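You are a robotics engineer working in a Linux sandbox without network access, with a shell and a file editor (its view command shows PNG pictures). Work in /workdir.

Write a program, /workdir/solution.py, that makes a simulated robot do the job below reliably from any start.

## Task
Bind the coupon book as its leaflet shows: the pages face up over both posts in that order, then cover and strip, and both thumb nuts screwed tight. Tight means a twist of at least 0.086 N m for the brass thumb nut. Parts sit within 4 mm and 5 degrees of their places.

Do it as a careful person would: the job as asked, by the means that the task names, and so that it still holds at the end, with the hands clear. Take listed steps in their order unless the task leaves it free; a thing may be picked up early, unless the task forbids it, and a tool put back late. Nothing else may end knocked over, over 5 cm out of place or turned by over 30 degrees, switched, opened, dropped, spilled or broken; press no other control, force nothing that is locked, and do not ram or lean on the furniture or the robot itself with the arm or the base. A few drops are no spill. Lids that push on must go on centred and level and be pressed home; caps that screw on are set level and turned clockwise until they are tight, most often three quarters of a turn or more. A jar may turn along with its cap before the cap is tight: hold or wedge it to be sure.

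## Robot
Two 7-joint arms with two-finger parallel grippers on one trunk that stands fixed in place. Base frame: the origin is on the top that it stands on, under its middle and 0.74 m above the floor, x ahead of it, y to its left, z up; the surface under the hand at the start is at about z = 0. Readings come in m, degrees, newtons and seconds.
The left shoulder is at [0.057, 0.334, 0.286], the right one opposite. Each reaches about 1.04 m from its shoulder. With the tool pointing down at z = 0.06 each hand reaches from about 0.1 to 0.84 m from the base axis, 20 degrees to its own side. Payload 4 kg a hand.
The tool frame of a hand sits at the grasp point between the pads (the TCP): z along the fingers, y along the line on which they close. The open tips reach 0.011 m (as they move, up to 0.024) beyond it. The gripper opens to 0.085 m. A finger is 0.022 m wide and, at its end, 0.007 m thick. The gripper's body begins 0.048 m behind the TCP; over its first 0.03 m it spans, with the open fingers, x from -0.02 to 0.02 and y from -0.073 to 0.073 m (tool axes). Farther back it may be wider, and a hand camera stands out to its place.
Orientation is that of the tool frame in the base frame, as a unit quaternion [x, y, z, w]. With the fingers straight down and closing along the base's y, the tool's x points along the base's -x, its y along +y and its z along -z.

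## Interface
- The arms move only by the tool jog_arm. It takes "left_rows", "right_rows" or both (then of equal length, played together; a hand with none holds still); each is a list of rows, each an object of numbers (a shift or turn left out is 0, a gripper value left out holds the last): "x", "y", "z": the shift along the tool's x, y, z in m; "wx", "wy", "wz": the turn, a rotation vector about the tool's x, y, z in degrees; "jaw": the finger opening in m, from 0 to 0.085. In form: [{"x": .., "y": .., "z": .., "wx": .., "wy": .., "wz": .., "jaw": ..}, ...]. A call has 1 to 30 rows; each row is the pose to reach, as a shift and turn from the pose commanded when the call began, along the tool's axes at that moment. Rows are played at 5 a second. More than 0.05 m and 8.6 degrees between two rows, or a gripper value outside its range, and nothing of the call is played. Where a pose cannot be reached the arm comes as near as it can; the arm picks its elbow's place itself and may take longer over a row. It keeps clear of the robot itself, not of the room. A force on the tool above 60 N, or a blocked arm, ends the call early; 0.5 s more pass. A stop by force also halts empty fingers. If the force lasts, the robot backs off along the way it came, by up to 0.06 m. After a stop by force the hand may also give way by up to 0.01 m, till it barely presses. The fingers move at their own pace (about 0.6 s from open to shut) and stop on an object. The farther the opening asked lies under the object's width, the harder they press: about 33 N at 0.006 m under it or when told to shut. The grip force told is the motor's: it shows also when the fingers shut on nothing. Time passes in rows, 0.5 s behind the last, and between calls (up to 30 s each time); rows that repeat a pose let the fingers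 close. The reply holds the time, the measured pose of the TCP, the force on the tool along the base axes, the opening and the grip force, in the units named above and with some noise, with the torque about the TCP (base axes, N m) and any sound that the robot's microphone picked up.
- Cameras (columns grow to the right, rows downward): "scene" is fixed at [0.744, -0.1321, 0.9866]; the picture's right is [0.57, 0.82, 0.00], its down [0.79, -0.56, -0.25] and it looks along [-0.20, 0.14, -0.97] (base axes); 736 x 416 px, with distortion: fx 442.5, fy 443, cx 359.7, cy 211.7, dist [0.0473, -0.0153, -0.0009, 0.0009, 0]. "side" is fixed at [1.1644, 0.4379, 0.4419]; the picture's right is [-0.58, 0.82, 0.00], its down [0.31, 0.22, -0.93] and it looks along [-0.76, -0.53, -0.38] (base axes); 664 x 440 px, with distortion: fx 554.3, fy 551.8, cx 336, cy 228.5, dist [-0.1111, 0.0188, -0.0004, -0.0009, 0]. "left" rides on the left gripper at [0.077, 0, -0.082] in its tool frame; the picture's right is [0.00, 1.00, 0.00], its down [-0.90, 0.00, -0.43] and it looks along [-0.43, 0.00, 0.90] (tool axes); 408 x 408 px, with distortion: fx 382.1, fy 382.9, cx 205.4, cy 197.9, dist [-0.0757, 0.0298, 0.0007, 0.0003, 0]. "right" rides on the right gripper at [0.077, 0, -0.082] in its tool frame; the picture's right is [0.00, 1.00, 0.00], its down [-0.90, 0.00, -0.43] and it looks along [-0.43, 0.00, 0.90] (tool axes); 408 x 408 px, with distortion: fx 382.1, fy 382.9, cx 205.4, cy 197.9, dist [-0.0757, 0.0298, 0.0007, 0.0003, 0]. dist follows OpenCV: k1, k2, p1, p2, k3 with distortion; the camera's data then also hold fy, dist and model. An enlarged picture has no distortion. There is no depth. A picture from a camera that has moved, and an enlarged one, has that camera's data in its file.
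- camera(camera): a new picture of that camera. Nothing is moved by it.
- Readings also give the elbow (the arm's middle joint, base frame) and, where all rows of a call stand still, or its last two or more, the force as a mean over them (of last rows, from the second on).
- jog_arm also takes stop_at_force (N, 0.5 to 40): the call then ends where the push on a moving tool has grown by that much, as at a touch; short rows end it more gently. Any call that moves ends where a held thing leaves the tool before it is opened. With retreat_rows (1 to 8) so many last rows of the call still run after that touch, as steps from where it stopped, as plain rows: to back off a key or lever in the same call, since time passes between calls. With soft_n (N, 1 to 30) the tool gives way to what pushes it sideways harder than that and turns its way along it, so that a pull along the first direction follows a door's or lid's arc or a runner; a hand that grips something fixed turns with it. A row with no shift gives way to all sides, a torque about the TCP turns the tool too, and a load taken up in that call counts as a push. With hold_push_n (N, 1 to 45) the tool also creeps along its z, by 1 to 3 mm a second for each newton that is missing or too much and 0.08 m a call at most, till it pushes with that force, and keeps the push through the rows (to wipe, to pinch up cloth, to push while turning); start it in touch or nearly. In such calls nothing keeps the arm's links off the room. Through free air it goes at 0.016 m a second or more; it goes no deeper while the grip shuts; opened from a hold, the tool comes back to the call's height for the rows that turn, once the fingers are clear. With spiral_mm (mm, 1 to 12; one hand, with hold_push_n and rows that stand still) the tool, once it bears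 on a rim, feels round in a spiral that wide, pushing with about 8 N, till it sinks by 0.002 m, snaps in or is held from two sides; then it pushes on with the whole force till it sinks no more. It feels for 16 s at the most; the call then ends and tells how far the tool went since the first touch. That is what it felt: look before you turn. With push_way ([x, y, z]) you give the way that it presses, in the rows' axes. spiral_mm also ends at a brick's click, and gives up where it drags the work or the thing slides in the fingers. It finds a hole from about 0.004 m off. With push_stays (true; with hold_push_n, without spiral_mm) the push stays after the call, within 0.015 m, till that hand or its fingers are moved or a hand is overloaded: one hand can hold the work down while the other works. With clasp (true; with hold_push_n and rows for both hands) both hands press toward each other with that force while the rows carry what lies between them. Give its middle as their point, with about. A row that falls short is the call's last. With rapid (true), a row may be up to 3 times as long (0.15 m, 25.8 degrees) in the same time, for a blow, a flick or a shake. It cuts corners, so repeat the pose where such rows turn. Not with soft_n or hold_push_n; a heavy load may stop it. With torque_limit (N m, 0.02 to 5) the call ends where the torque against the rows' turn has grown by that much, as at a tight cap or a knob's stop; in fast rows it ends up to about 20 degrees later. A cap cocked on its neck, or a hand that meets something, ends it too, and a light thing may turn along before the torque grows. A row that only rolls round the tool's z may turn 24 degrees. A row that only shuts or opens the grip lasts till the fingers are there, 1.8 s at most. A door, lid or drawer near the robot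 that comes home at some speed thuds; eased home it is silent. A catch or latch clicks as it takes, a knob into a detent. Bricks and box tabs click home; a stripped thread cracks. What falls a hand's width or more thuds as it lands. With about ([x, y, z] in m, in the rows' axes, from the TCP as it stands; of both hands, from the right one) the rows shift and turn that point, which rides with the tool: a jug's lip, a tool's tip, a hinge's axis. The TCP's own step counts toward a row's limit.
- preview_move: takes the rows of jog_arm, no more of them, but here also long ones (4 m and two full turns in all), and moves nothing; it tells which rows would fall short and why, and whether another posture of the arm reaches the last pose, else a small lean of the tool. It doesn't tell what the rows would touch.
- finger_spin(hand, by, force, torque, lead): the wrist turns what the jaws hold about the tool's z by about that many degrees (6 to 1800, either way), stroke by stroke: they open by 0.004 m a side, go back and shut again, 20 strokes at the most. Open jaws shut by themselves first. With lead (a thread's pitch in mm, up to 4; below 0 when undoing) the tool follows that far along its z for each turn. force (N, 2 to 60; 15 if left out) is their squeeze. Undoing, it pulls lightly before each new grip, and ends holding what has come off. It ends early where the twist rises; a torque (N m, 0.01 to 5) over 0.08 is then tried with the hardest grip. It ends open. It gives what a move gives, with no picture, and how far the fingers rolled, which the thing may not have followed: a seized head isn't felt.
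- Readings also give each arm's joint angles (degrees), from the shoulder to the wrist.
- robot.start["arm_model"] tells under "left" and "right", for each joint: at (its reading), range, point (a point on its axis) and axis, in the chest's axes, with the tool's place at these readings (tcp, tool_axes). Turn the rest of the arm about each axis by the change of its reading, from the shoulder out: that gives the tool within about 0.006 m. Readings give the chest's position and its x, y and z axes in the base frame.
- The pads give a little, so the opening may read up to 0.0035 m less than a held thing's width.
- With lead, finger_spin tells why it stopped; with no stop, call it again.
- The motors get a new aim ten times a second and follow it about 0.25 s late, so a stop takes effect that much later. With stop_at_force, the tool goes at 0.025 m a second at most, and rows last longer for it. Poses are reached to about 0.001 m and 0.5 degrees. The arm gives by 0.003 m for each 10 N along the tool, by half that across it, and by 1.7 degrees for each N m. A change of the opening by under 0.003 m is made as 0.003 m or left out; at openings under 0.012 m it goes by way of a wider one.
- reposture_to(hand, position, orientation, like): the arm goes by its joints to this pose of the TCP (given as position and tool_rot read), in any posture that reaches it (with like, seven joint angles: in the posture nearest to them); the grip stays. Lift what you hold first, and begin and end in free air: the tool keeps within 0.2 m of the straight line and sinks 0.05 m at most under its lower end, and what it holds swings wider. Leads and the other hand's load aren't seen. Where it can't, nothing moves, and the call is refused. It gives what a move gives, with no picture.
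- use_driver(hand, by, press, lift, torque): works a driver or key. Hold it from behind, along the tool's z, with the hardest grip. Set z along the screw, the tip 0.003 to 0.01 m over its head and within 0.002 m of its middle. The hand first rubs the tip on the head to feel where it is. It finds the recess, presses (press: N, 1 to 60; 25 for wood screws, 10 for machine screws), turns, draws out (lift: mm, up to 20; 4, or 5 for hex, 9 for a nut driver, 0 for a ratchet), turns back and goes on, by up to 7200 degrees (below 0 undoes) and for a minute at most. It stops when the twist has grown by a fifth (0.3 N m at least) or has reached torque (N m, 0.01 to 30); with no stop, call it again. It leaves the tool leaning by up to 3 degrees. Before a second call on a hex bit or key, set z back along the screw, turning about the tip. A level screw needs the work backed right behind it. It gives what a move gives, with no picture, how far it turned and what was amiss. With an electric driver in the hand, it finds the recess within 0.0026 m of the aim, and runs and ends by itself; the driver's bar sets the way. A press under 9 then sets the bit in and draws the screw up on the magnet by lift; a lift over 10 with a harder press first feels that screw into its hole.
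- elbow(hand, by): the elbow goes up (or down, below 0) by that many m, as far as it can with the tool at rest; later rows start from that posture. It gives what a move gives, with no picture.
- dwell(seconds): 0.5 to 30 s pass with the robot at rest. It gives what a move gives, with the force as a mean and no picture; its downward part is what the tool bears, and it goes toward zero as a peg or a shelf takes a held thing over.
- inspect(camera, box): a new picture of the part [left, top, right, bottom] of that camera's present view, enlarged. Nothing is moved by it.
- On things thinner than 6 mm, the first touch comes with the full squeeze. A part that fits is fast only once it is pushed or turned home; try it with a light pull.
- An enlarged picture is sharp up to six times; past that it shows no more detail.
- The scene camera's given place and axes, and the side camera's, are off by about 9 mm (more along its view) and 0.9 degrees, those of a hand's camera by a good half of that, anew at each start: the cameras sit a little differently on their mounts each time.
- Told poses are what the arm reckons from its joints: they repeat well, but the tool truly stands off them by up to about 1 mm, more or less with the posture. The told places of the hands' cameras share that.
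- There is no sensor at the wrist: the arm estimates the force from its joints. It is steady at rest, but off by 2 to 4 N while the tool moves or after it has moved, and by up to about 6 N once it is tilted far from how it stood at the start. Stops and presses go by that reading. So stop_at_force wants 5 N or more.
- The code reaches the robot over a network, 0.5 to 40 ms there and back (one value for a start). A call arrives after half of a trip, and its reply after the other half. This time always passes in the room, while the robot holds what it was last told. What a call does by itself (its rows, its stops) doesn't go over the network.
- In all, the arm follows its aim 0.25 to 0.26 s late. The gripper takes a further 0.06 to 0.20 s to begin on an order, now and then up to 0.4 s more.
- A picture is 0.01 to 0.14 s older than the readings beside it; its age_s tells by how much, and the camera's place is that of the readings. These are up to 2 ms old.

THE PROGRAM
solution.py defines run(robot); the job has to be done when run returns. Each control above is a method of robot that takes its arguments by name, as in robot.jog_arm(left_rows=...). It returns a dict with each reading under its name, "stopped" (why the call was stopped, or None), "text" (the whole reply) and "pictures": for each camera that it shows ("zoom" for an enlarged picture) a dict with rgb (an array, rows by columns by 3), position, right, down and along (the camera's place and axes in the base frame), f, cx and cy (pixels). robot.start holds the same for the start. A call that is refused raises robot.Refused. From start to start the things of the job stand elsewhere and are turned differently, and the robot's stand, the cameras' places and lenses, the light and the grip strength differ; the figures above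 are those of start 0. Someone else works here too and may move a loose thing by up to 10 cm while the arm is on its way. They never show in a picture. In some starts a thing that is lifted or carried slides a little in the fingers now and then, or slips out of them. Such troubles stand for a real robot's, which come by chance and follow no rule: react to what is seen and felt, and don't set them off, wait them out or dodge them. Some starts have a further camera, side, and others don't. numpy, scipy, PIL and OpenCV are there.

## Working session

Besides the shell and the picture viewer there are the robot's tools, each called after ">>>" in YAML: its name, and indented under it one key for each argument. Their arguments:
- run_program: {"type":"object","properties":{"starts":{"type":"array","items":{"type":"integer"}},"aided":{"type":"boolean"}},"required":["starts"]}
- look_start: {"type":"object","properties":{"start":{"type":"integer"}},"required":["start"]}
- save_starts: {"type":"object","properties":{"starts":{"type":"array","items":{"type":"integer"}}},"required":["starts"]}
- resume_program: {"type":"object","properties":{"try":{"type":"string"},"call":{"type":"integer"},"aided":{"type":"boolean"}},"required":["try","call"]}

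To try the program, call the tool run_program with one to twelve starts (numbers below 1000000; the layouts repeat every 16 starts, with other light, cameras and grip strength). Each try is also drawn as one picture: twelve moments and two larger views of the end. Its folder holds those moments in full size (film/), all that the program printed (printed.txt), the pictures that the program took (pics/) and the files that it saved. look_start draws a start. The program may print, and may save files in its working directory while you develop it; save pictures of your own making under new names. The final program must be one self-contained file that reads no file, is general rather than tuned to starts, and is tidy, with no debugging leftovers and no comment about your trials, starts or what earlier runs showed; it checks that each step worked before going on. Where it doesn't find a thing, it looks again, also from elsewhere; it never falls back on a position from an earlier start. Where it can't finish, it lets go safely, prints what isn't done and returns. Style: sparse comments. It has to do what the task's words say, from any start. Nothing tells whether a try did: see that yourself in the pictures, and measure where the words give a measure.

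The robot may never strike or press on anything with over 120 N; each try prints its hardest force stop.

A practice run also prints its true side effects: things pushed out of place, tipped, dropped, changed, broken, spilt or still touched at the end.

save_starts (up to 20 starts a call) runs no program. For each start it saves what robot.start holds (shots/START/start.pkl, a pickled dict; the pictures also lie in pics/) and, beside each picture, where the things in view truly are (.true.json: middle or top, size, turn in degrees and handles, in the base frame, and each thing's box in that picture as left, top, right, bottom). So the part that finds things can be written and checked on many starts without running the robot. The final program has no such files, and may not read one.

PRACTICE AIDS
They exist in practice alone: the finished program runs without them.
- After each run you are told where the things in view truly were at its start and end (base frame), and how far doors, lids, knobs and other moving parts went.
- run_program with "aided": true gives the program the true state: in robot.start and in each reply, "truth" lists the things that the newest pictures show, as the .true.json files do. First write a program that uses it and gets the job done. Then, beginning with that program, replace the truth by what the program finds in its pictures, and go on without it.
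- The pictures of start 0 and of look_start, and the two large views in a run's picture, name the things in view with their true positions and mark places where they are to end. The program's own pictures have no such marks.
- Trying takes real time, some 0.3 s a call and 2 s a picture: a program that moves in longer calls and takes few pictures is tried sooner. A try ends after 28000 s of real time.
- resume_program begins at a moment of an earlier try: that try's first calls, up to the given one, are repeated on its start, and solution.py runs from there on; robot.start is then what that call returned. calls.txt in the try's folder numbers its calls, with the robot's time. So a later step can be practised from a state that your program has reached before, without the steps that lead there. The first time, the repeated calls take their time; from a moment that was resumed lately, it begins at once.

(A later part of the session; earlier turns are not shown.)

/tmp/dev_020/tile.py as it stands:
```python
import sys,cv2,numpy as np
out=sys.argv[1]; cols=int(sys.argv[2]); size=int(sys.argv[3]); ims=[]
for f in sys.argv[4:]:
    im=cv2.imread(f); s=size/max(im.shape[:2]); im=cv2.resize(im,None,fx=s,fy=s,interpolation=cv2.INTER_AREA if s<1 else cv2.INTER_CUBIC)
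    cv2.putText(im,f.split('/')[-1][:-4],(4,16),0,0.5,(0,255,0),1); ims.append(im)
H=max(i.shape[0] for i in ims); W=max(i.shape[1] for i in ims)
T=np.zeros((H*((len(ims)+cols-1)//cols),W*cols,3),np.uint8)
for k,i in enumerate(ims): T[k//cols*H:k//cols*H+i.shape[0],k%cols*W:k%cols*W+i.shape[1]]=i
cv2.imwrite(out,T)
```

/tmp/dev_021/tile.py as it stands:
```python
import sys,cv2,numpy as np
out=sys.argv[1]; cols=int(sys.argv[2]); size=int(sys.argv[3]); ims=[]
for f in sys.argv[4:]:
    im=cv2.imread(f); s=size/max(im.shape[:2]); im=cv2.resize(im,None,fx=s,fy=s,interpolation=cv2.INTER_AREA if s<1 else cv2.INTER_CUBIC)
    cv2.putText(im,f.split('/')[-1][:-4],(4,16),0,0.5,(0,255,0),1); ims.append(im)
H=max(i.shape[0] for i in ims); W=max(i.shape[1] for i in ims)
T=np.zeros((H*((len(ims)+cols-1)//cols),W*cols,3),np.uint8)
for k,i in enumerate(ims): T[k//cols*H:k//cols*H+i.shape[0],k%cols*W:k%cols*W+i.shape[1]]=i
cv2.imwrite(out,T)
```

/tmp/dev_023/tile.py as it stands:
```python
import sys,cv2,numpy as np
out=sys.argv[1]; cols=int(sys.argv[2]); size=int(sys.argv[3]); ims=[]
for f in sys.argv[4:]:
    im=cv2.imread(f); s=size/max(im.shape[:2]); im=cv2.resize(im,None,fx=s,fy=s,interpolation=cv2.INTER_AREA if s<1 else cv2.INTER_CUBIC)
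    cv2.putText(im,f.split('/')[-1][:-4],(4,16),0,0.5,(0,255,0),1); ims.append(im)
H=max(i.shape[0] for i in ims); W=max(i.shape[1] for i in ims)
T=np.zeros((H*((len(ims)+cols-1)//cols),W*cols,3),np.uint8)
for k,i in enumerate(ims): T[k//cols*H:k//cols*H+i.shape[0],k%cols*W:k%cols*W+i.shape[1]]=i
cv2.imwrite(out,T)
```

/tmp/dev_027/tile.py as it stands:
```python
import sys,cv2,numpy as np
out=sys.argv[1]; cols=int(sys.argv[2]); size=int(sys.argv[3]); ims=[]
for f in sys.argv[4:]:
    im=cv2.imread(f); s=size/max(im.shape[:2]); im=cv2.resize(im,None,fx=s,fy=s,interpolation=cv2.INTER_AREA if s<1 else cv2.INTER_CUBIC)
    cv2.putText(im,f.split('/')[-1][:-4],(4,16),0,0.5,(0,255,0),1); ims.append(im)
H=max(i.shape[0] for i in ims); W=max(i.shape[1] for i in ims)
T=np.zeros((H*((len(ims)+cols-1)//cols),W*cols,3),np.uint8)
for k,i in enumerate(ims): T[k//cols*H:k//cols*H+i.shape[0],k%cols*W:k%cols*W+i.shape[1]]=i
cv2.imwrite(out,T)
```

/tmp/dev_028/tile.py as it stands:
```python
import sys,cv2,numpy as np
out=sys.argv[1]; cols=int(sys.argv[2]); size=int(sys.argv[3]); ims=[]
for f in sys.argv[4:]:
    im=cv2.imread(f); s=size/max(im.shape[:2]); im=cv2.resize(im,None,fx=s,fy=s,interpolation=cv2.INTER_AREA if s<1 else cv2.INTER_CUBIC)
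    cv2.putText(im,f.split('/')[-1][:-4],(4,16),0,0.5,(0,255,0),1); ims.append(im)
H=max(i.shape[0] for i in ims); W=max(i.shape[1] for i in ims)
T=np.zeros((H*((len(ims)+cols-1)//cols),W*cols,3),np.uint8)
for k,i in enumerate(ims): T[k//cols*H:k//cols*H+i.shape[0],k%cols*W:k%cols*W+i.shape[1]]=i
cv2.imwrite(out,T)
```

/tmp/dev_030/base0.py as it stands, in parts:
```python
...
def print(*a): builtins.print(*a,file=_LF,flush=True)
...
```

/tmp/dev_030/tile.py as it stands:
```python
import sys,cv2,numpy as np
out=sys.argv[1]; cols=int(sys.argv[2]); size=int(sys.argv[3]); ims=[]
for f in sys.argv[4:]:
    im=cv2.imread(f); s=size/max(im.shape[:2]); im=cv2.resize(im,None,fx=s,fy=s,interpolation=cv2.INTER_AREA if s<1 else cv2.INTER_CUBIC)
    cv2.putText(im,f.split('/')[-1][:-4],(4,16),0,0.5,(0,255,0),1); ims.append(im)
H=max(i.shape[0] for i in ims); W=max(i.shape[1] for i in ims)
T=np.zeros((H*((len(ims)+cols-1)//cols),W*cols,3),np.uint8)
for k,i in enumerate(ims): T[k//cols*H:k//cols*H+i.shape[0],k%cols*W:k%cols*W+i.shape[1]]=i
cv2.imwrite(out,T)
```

View /workdir/runs/031_start634575/film.png

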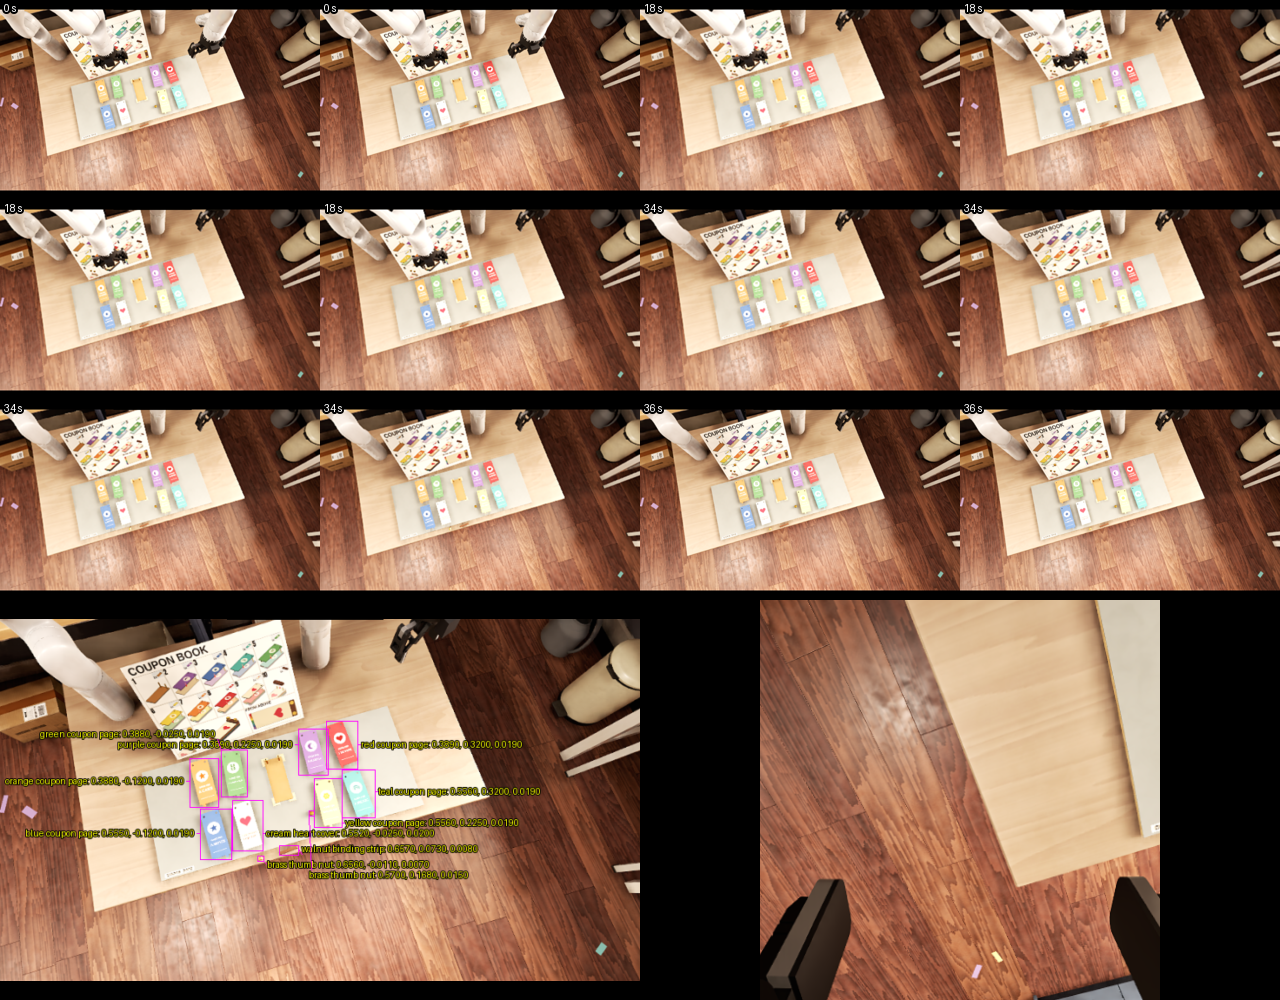

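View /workdir/runs/031_start412333/film.png

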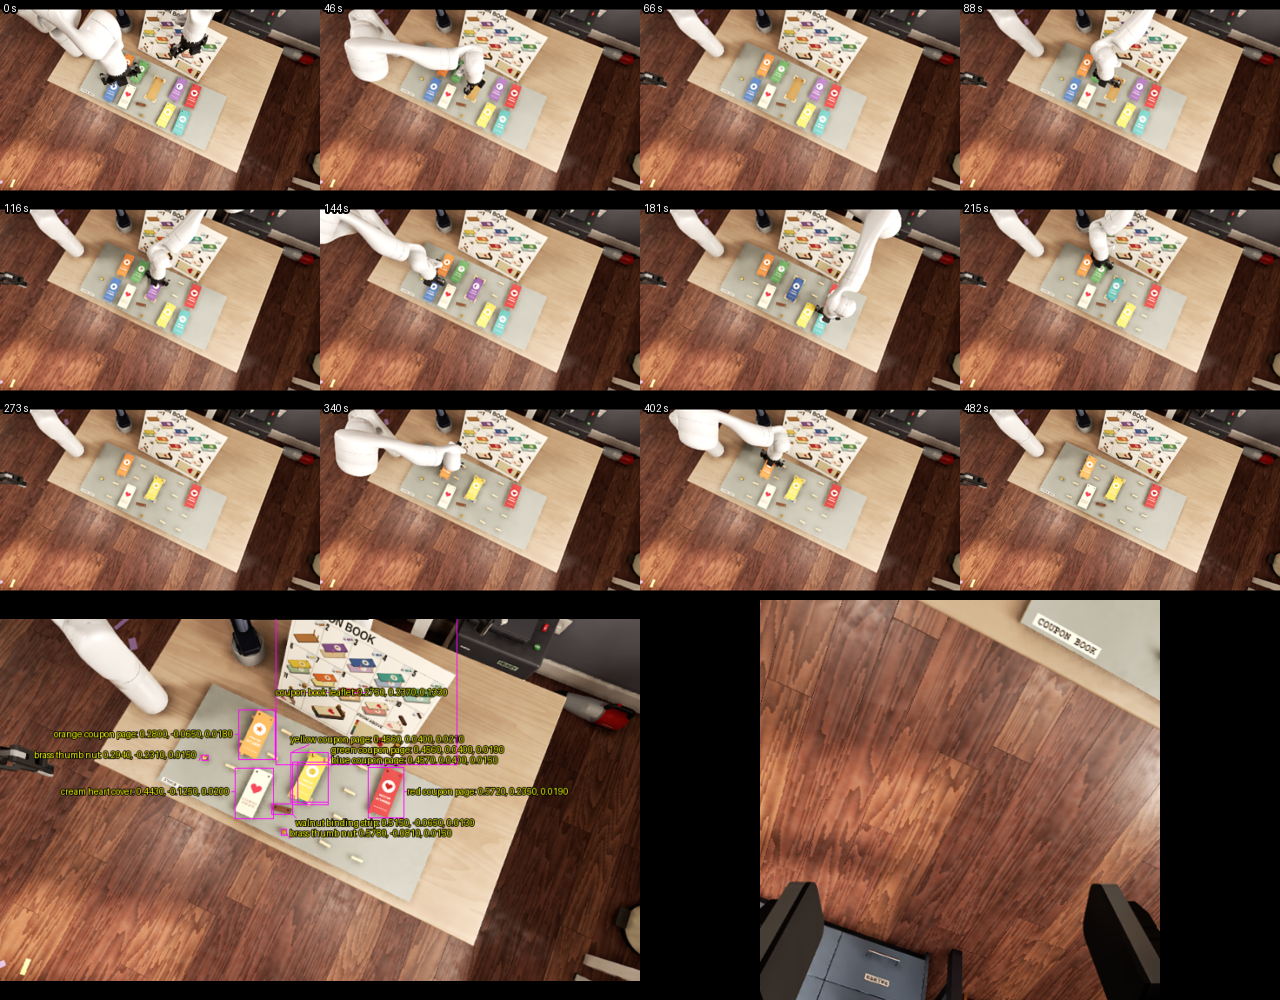

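```bash
cd /workdir; ls runs/031_start412333/pics | grep png | tail -32 | tr '\n' ' '; cat runs/031_start412333/pics/$(ls runs/031_start412333/pics | grep json | tail -1); python3 dev/tile.py t.png 6 260 $(ls runs/031_start412333/pics/*.png | tail -30)
```

```text
185_zoom.png 186_zoom.png 193_zoom.png 198_zoom.png 204_zoom.png 207_zoom.png 216_zoom.png 219_zoom.png 222_zoom.png 226_zoom.png 229_zoom.png 232_zoom.png 241_zoom.png 244_zoom.png 252_zoom.png 256_zoom.png 268_zoom.png 271_zoom.png 276_zoom.png 279_zoom.png 288_zoom.png 291_zoom.png 297_zoom.png 300_zoom.png 309_zoom.png 312_zoom.png 317_zoom.png 320_zoom.png 329_zoom.png 332_zoom.png 337_zoom.png 340_zoom.png {"position": [0.225, 0.0255, 0.1253], "right": [0.6471, 0.7119, -0.2728], "down": [0.7484, -0.525, 0.4053], "along": [0.1453, -0.4665, -0.8726], "f": 368.6, "cx": 205.5, "cy": 198.0, "age_s": 0.033}
```

View /workdir/t.png

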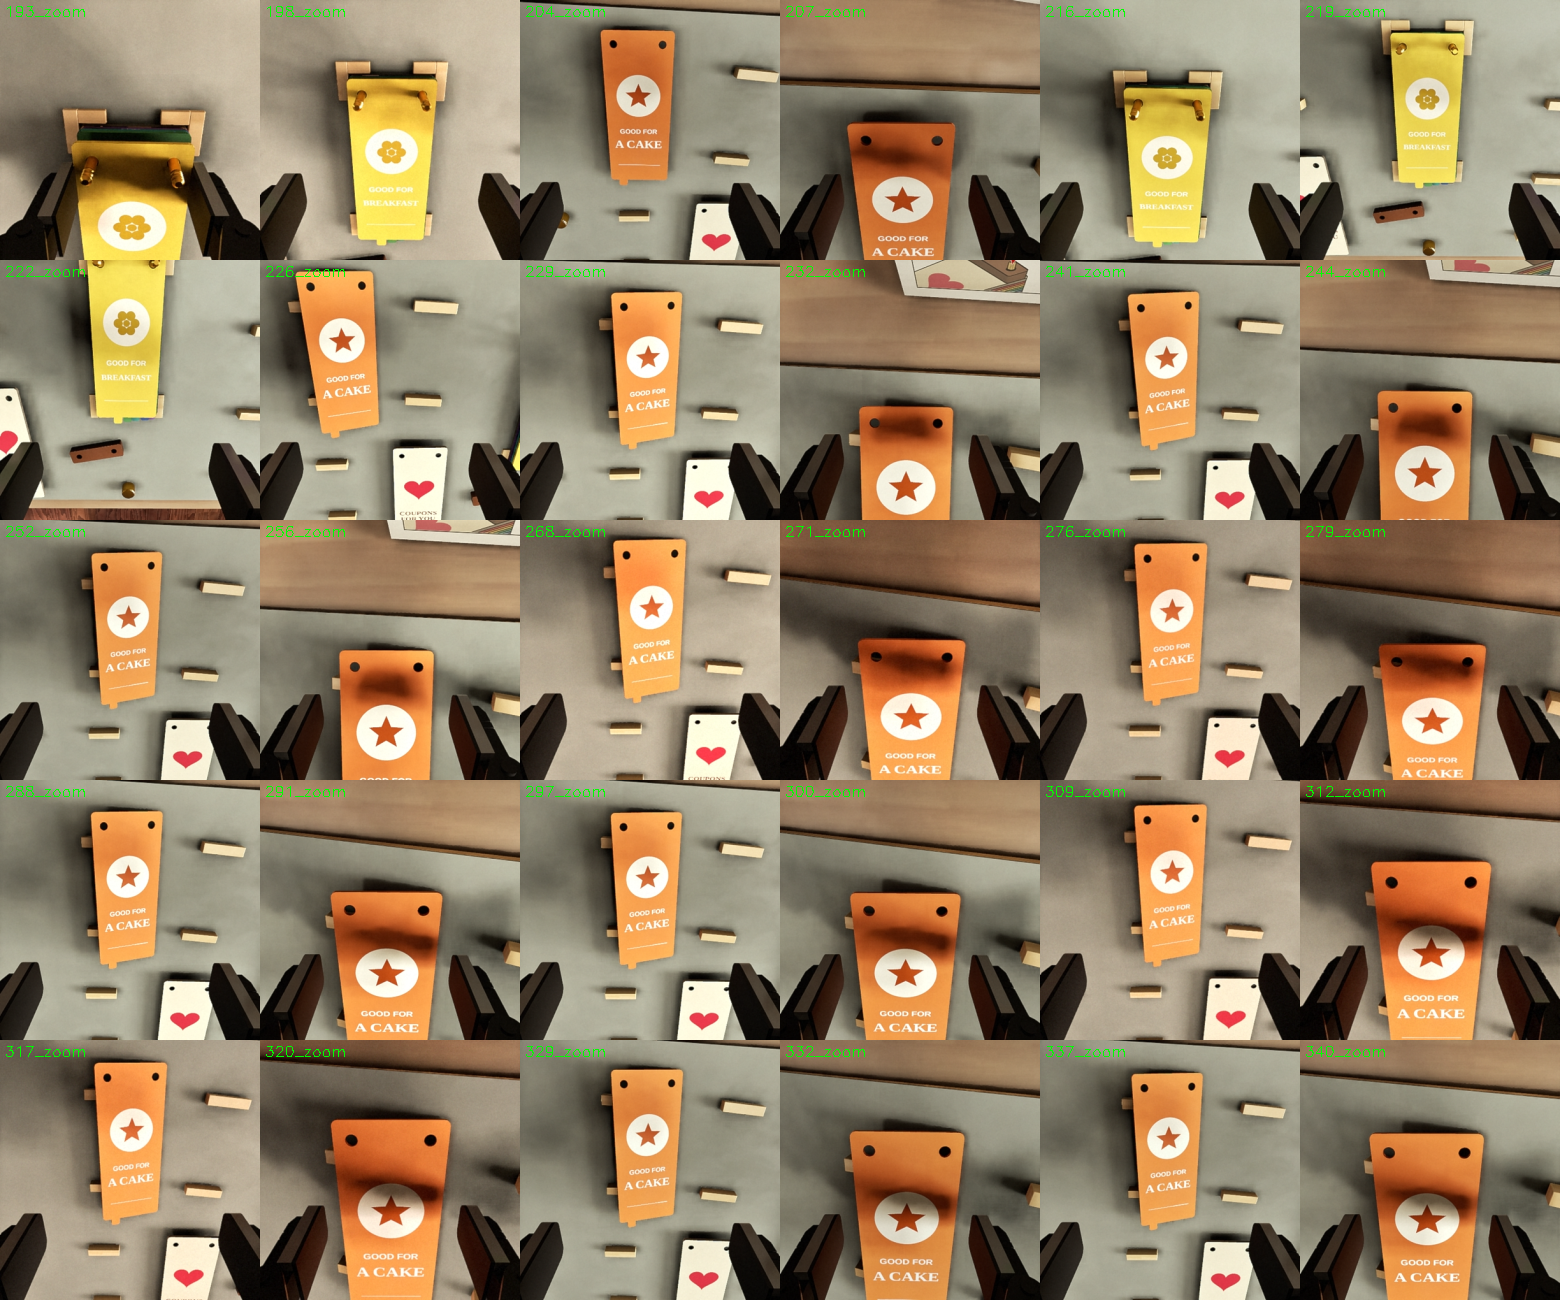

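>>> save_starts:
  starts: [634575,412333,2001,2002,2003,2004,2005,2006,2007,2008,2009,2010,2011,2012,2013,2014,2015,2016,2017,2018]

```text
shots/634575: start.pkl, pics/000_scene.true.json, pics/000_right.true.json, pics/000_left.true.json, pics/000_side.true.json
shots/412333: start.pkl, pics/000_scene.true.json, pics/000_right.true.json, pics/000_left.true.json, pics/000_side.true.json
shots/2001: start.pkl, pics/000_scene.true.json, pics/000_right.true.json, pics/000_left.true.json, pics/000_side.true.json
shots/2002: start.pkl, pics/000_scene.true.json, pics/000_right.true.json, pics/000_left.true.json, pics/000_side.true.json
shots/2003: start.pkl, pics/000_scene.true.json, pics/000_right.true.json, pics/000_left.true.json, pics/000_side.true.json
shots/2004: start.pkl, pics/000_scene.true.json, pics/000_right.true.json, pics/000_left.true.json, pics/000_side.true.json
shots/2005: start.pkl, pics/000_scene.true.json, pics/000_right.true.json, pics/000_left.true.json, pics/000_side.true.json
shots/2006: start.pkl, pics/000_scene.true.json, pics/000_right.true.json, pics/000_left.true.json, pics/000_side.true.json
shots/2007: start.pkl, pics/000_scene.true.json, pics/000_right.true.json, pics/000_left.true.json, pics/000_side.true.json
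shots/2008: start.pkl, pics/000_scene.true.json, pics/000_right.true.json, pics/000_left.true.json, pics/000_side.true.json
shots/2009: start.pkl, pics/000_scene.true.json, pics/000_right.true.json, pics/000_left.true.json, pics/000_side.true.json
shots/2010: start.pkl, pics/000_scene.true.json, pics/000_right.true.json, pics/000_left.true.json, pics/000_side.true.json
shots/2011: start.pkl, pics/000_scene.true.json, pics/000_right.true.json, pics/000_left.true.json, pics/000_side.true.json
shots/2012: start.pkl, pics/000_scene.true.json, pics/000_right.true.json, pics/000_left.true.json, pics/000_side.true.json
shots/2013: start.pkl, pics/000_scene.true.json, pics/000_right.true.json, pics/000_left.true.json, pics/000_side.true.json
shots/2014: start.pkl, pics/000_scene.true.json, pics/000_right.true.json, pics/000_left.true.json, pics/000_side.true.json
shots/2015: start.pkl, pics/000_scene.true.json, pics/000_right.true.json, pics/000_left.true.json, pics/000_side.true.json
shots/2016: start.pkl, pics/000_scene.true.json, pics/000_right.true.json, pics/000_left.true.json, pics/000_side.true.json
shots/2017: start.pkl, pics/000_scene.true.json, pics/000_right.true.json, pics/000_left.true.json, pics/000_side.true.json
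shots/2018: start.pkl, pics/000_scene.true.json, pics/000_right.true.json, pics/000_left.true.json, pics/000_side.true.json
```

>>> save_starts:
  starts: [2019,2020,2021,2022,2023,2024,2025,2026,2027,2028,2029,2030,2031,2032,2033,2034,2035,2036,2037,2038]

```text
shots/2019: start.pkl, pics/000_scene.true.json, pics/000_right.true.json, pics/000_left.true.json, pics/000_side.true.json
shots/2020: start.pkl, pics/000_scene.true.json, pics/000_right.true.json, pics/000_left.true.json, pics/000_side.true.json
shots/2021: start.pkl, pics/000_scene.true.json, pics/000_right.true.json, pics/000_left.true.json, pics/000_side.true.json
shots/2022: start.pkl, pics/000_scene.true.json, pics/000_right.true.json, pics/000_left.true.json, pics/000_side.true.json
shots/2023: start.pkl, pics/000_scene.true.json, pics/000_right.true.json, pics/000_left.true.json, pics/000_side.true.json
shots/2024: start.pkl, pics/000_scene.true.json, pics/000_right.true.json, pics/000_left.true.json, pics/000_side.true.json
shots/2025: start.pkl, pics/000_scene.true.json, pics/000_right.true.json, pics/000_left.true.json, pics/000_side.true.json
shots/2026: start.pkl, pics/000_scene.true.json, pics/000_right.true.json, pics/000_left.true.json, pics/000_side.true.json
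shots/2027: start.pkl, pics/000_scene.true.json, pics/000_right.true.json, pics/000_left.true.json, pics/000_side.true.json
shots/2028: start.pkl, pics/000_scene.true.json, pics/000_right.true.json, pics/000_left.true.json, pics/000_side.true.json
shots/2029: start.pkl, pics/000_scene.true.json, pics/000_right.true.json, pics/000_left.true.json, pics/000_side.true.json
shots/2030: start.pkl, pics/000_scene.true.json, pics/000_right.true.json, pics/000_left.true.json, pics/000_side.true.json
shots/2031: start.pkl, pics/000_scene.true.json, pics/000_right.true.json, pics/000_left.true.json, pics/000_side.true.json
shots/2032: start.pkl, pics/000_scene.true.json, pics/000_right.true.json, pics/000_left.true.json, pics/000_side.true.json
shots/2033: start.pkl, pics/000_scene.true.json, pics/000_right.true.json, pics/000_left.true.json, pics/000_side.true.json
shots/2034: start.pkl, pics/000_scene.true.json, pics/000_right.true.json, pics/000_left.true.json, pics/000_side.true.json
shots/2035: start.pkl, pics/000_scene.true.json, pics/000_right.true.json, pics/000_left.true.json, pics/000_side.true.json
shots/2036: start.pkl, pics/000_scene.true.json, pics/000_right.true.json, pics/000_left.true.json, pics/000_side.true.json
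shots/2037: start.pkl, pics/000_scene.true.json, pics/000_right.true.json, pics/000_left.true.json, pics/000_side.true.json
shots/2038: start.pkl, pics/000_scene.true.json, pics/000_right.true.json, pics/000_left.true.json, pics/000_side.true.json
```

```bash
cd /workdir; cat dev/t_scene.py; cat runs/031_start634575/pics/009_zoom.json; python3 -c "
import cv2
a=cv2.imread('runs/031_start634575/pics/009_zoom.png'); print(a.shape); cv2.imwrite('t.png',cv2.resize(a[100:340,120:540],None,fx=3,fy=3,interpolation=cv2.INTER_CUBIC))"
```

```text
import sys,pickle,json,time; sys.path.insert(0,'dev')
from p1_vision import *
np.set_printoptions(precision=2,suppress=True,linewidth=170)
def und(p):
    K=np.array([[p['f'],0,p['cx']],[0,p['fy'],p['cy']],[0,0,1]]); K2=K.copy(); K2[1,1]=p['f']
    return dict(p,rgb=cv2.undistort(p['rgb'],K,p['dist'],None,K2))
for s in range(16):
    v=View(und(pickle.load(open(f'shots/{s}/start.pkl','rb'))['pictures']['scene']))
    th=json.load(open(f'shots/{s}/pics/000_scene.true.json'))['things']
    line=f'{s:2d} '; t0=time.time()
    for part in PAGES+[COVER,BACK]:
        t=[t for t in th if part.name.split()[0] in t['name']][0]
        part.enough=-9
        f=v.spot(part,(0.45,0),0.48,0.02,count=5,cell=4*MM)
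        good=[x for x in f if apart(x[1][:2,3],t['centre'])<0.04]; bad=[x for x in f if apart(x[1][:2,3],t['centre'])>0.06]
        line+=f"{part.name[:3]} {good[0][0] if good else 0:.2f}/{bad[0][0] if bad else -1:.2f} {wrap(heading(good[0][1])-t['yaw']-90) if good else 0:4.0f}|"
    print(line,round(time.time()-t0,1))
{"position": [0.7874, 0.1359, 1.0222], "right": [0.2804, 0.9599, 0.0], "down": [0.9328, -0.2725, -0.2359], "along": [-0.2264, 0.0661, -0.9718], "f": 403.4, "cx": 362.3, "cy": 211.1, "age_s": 0.091}(416, 736, 3)
```

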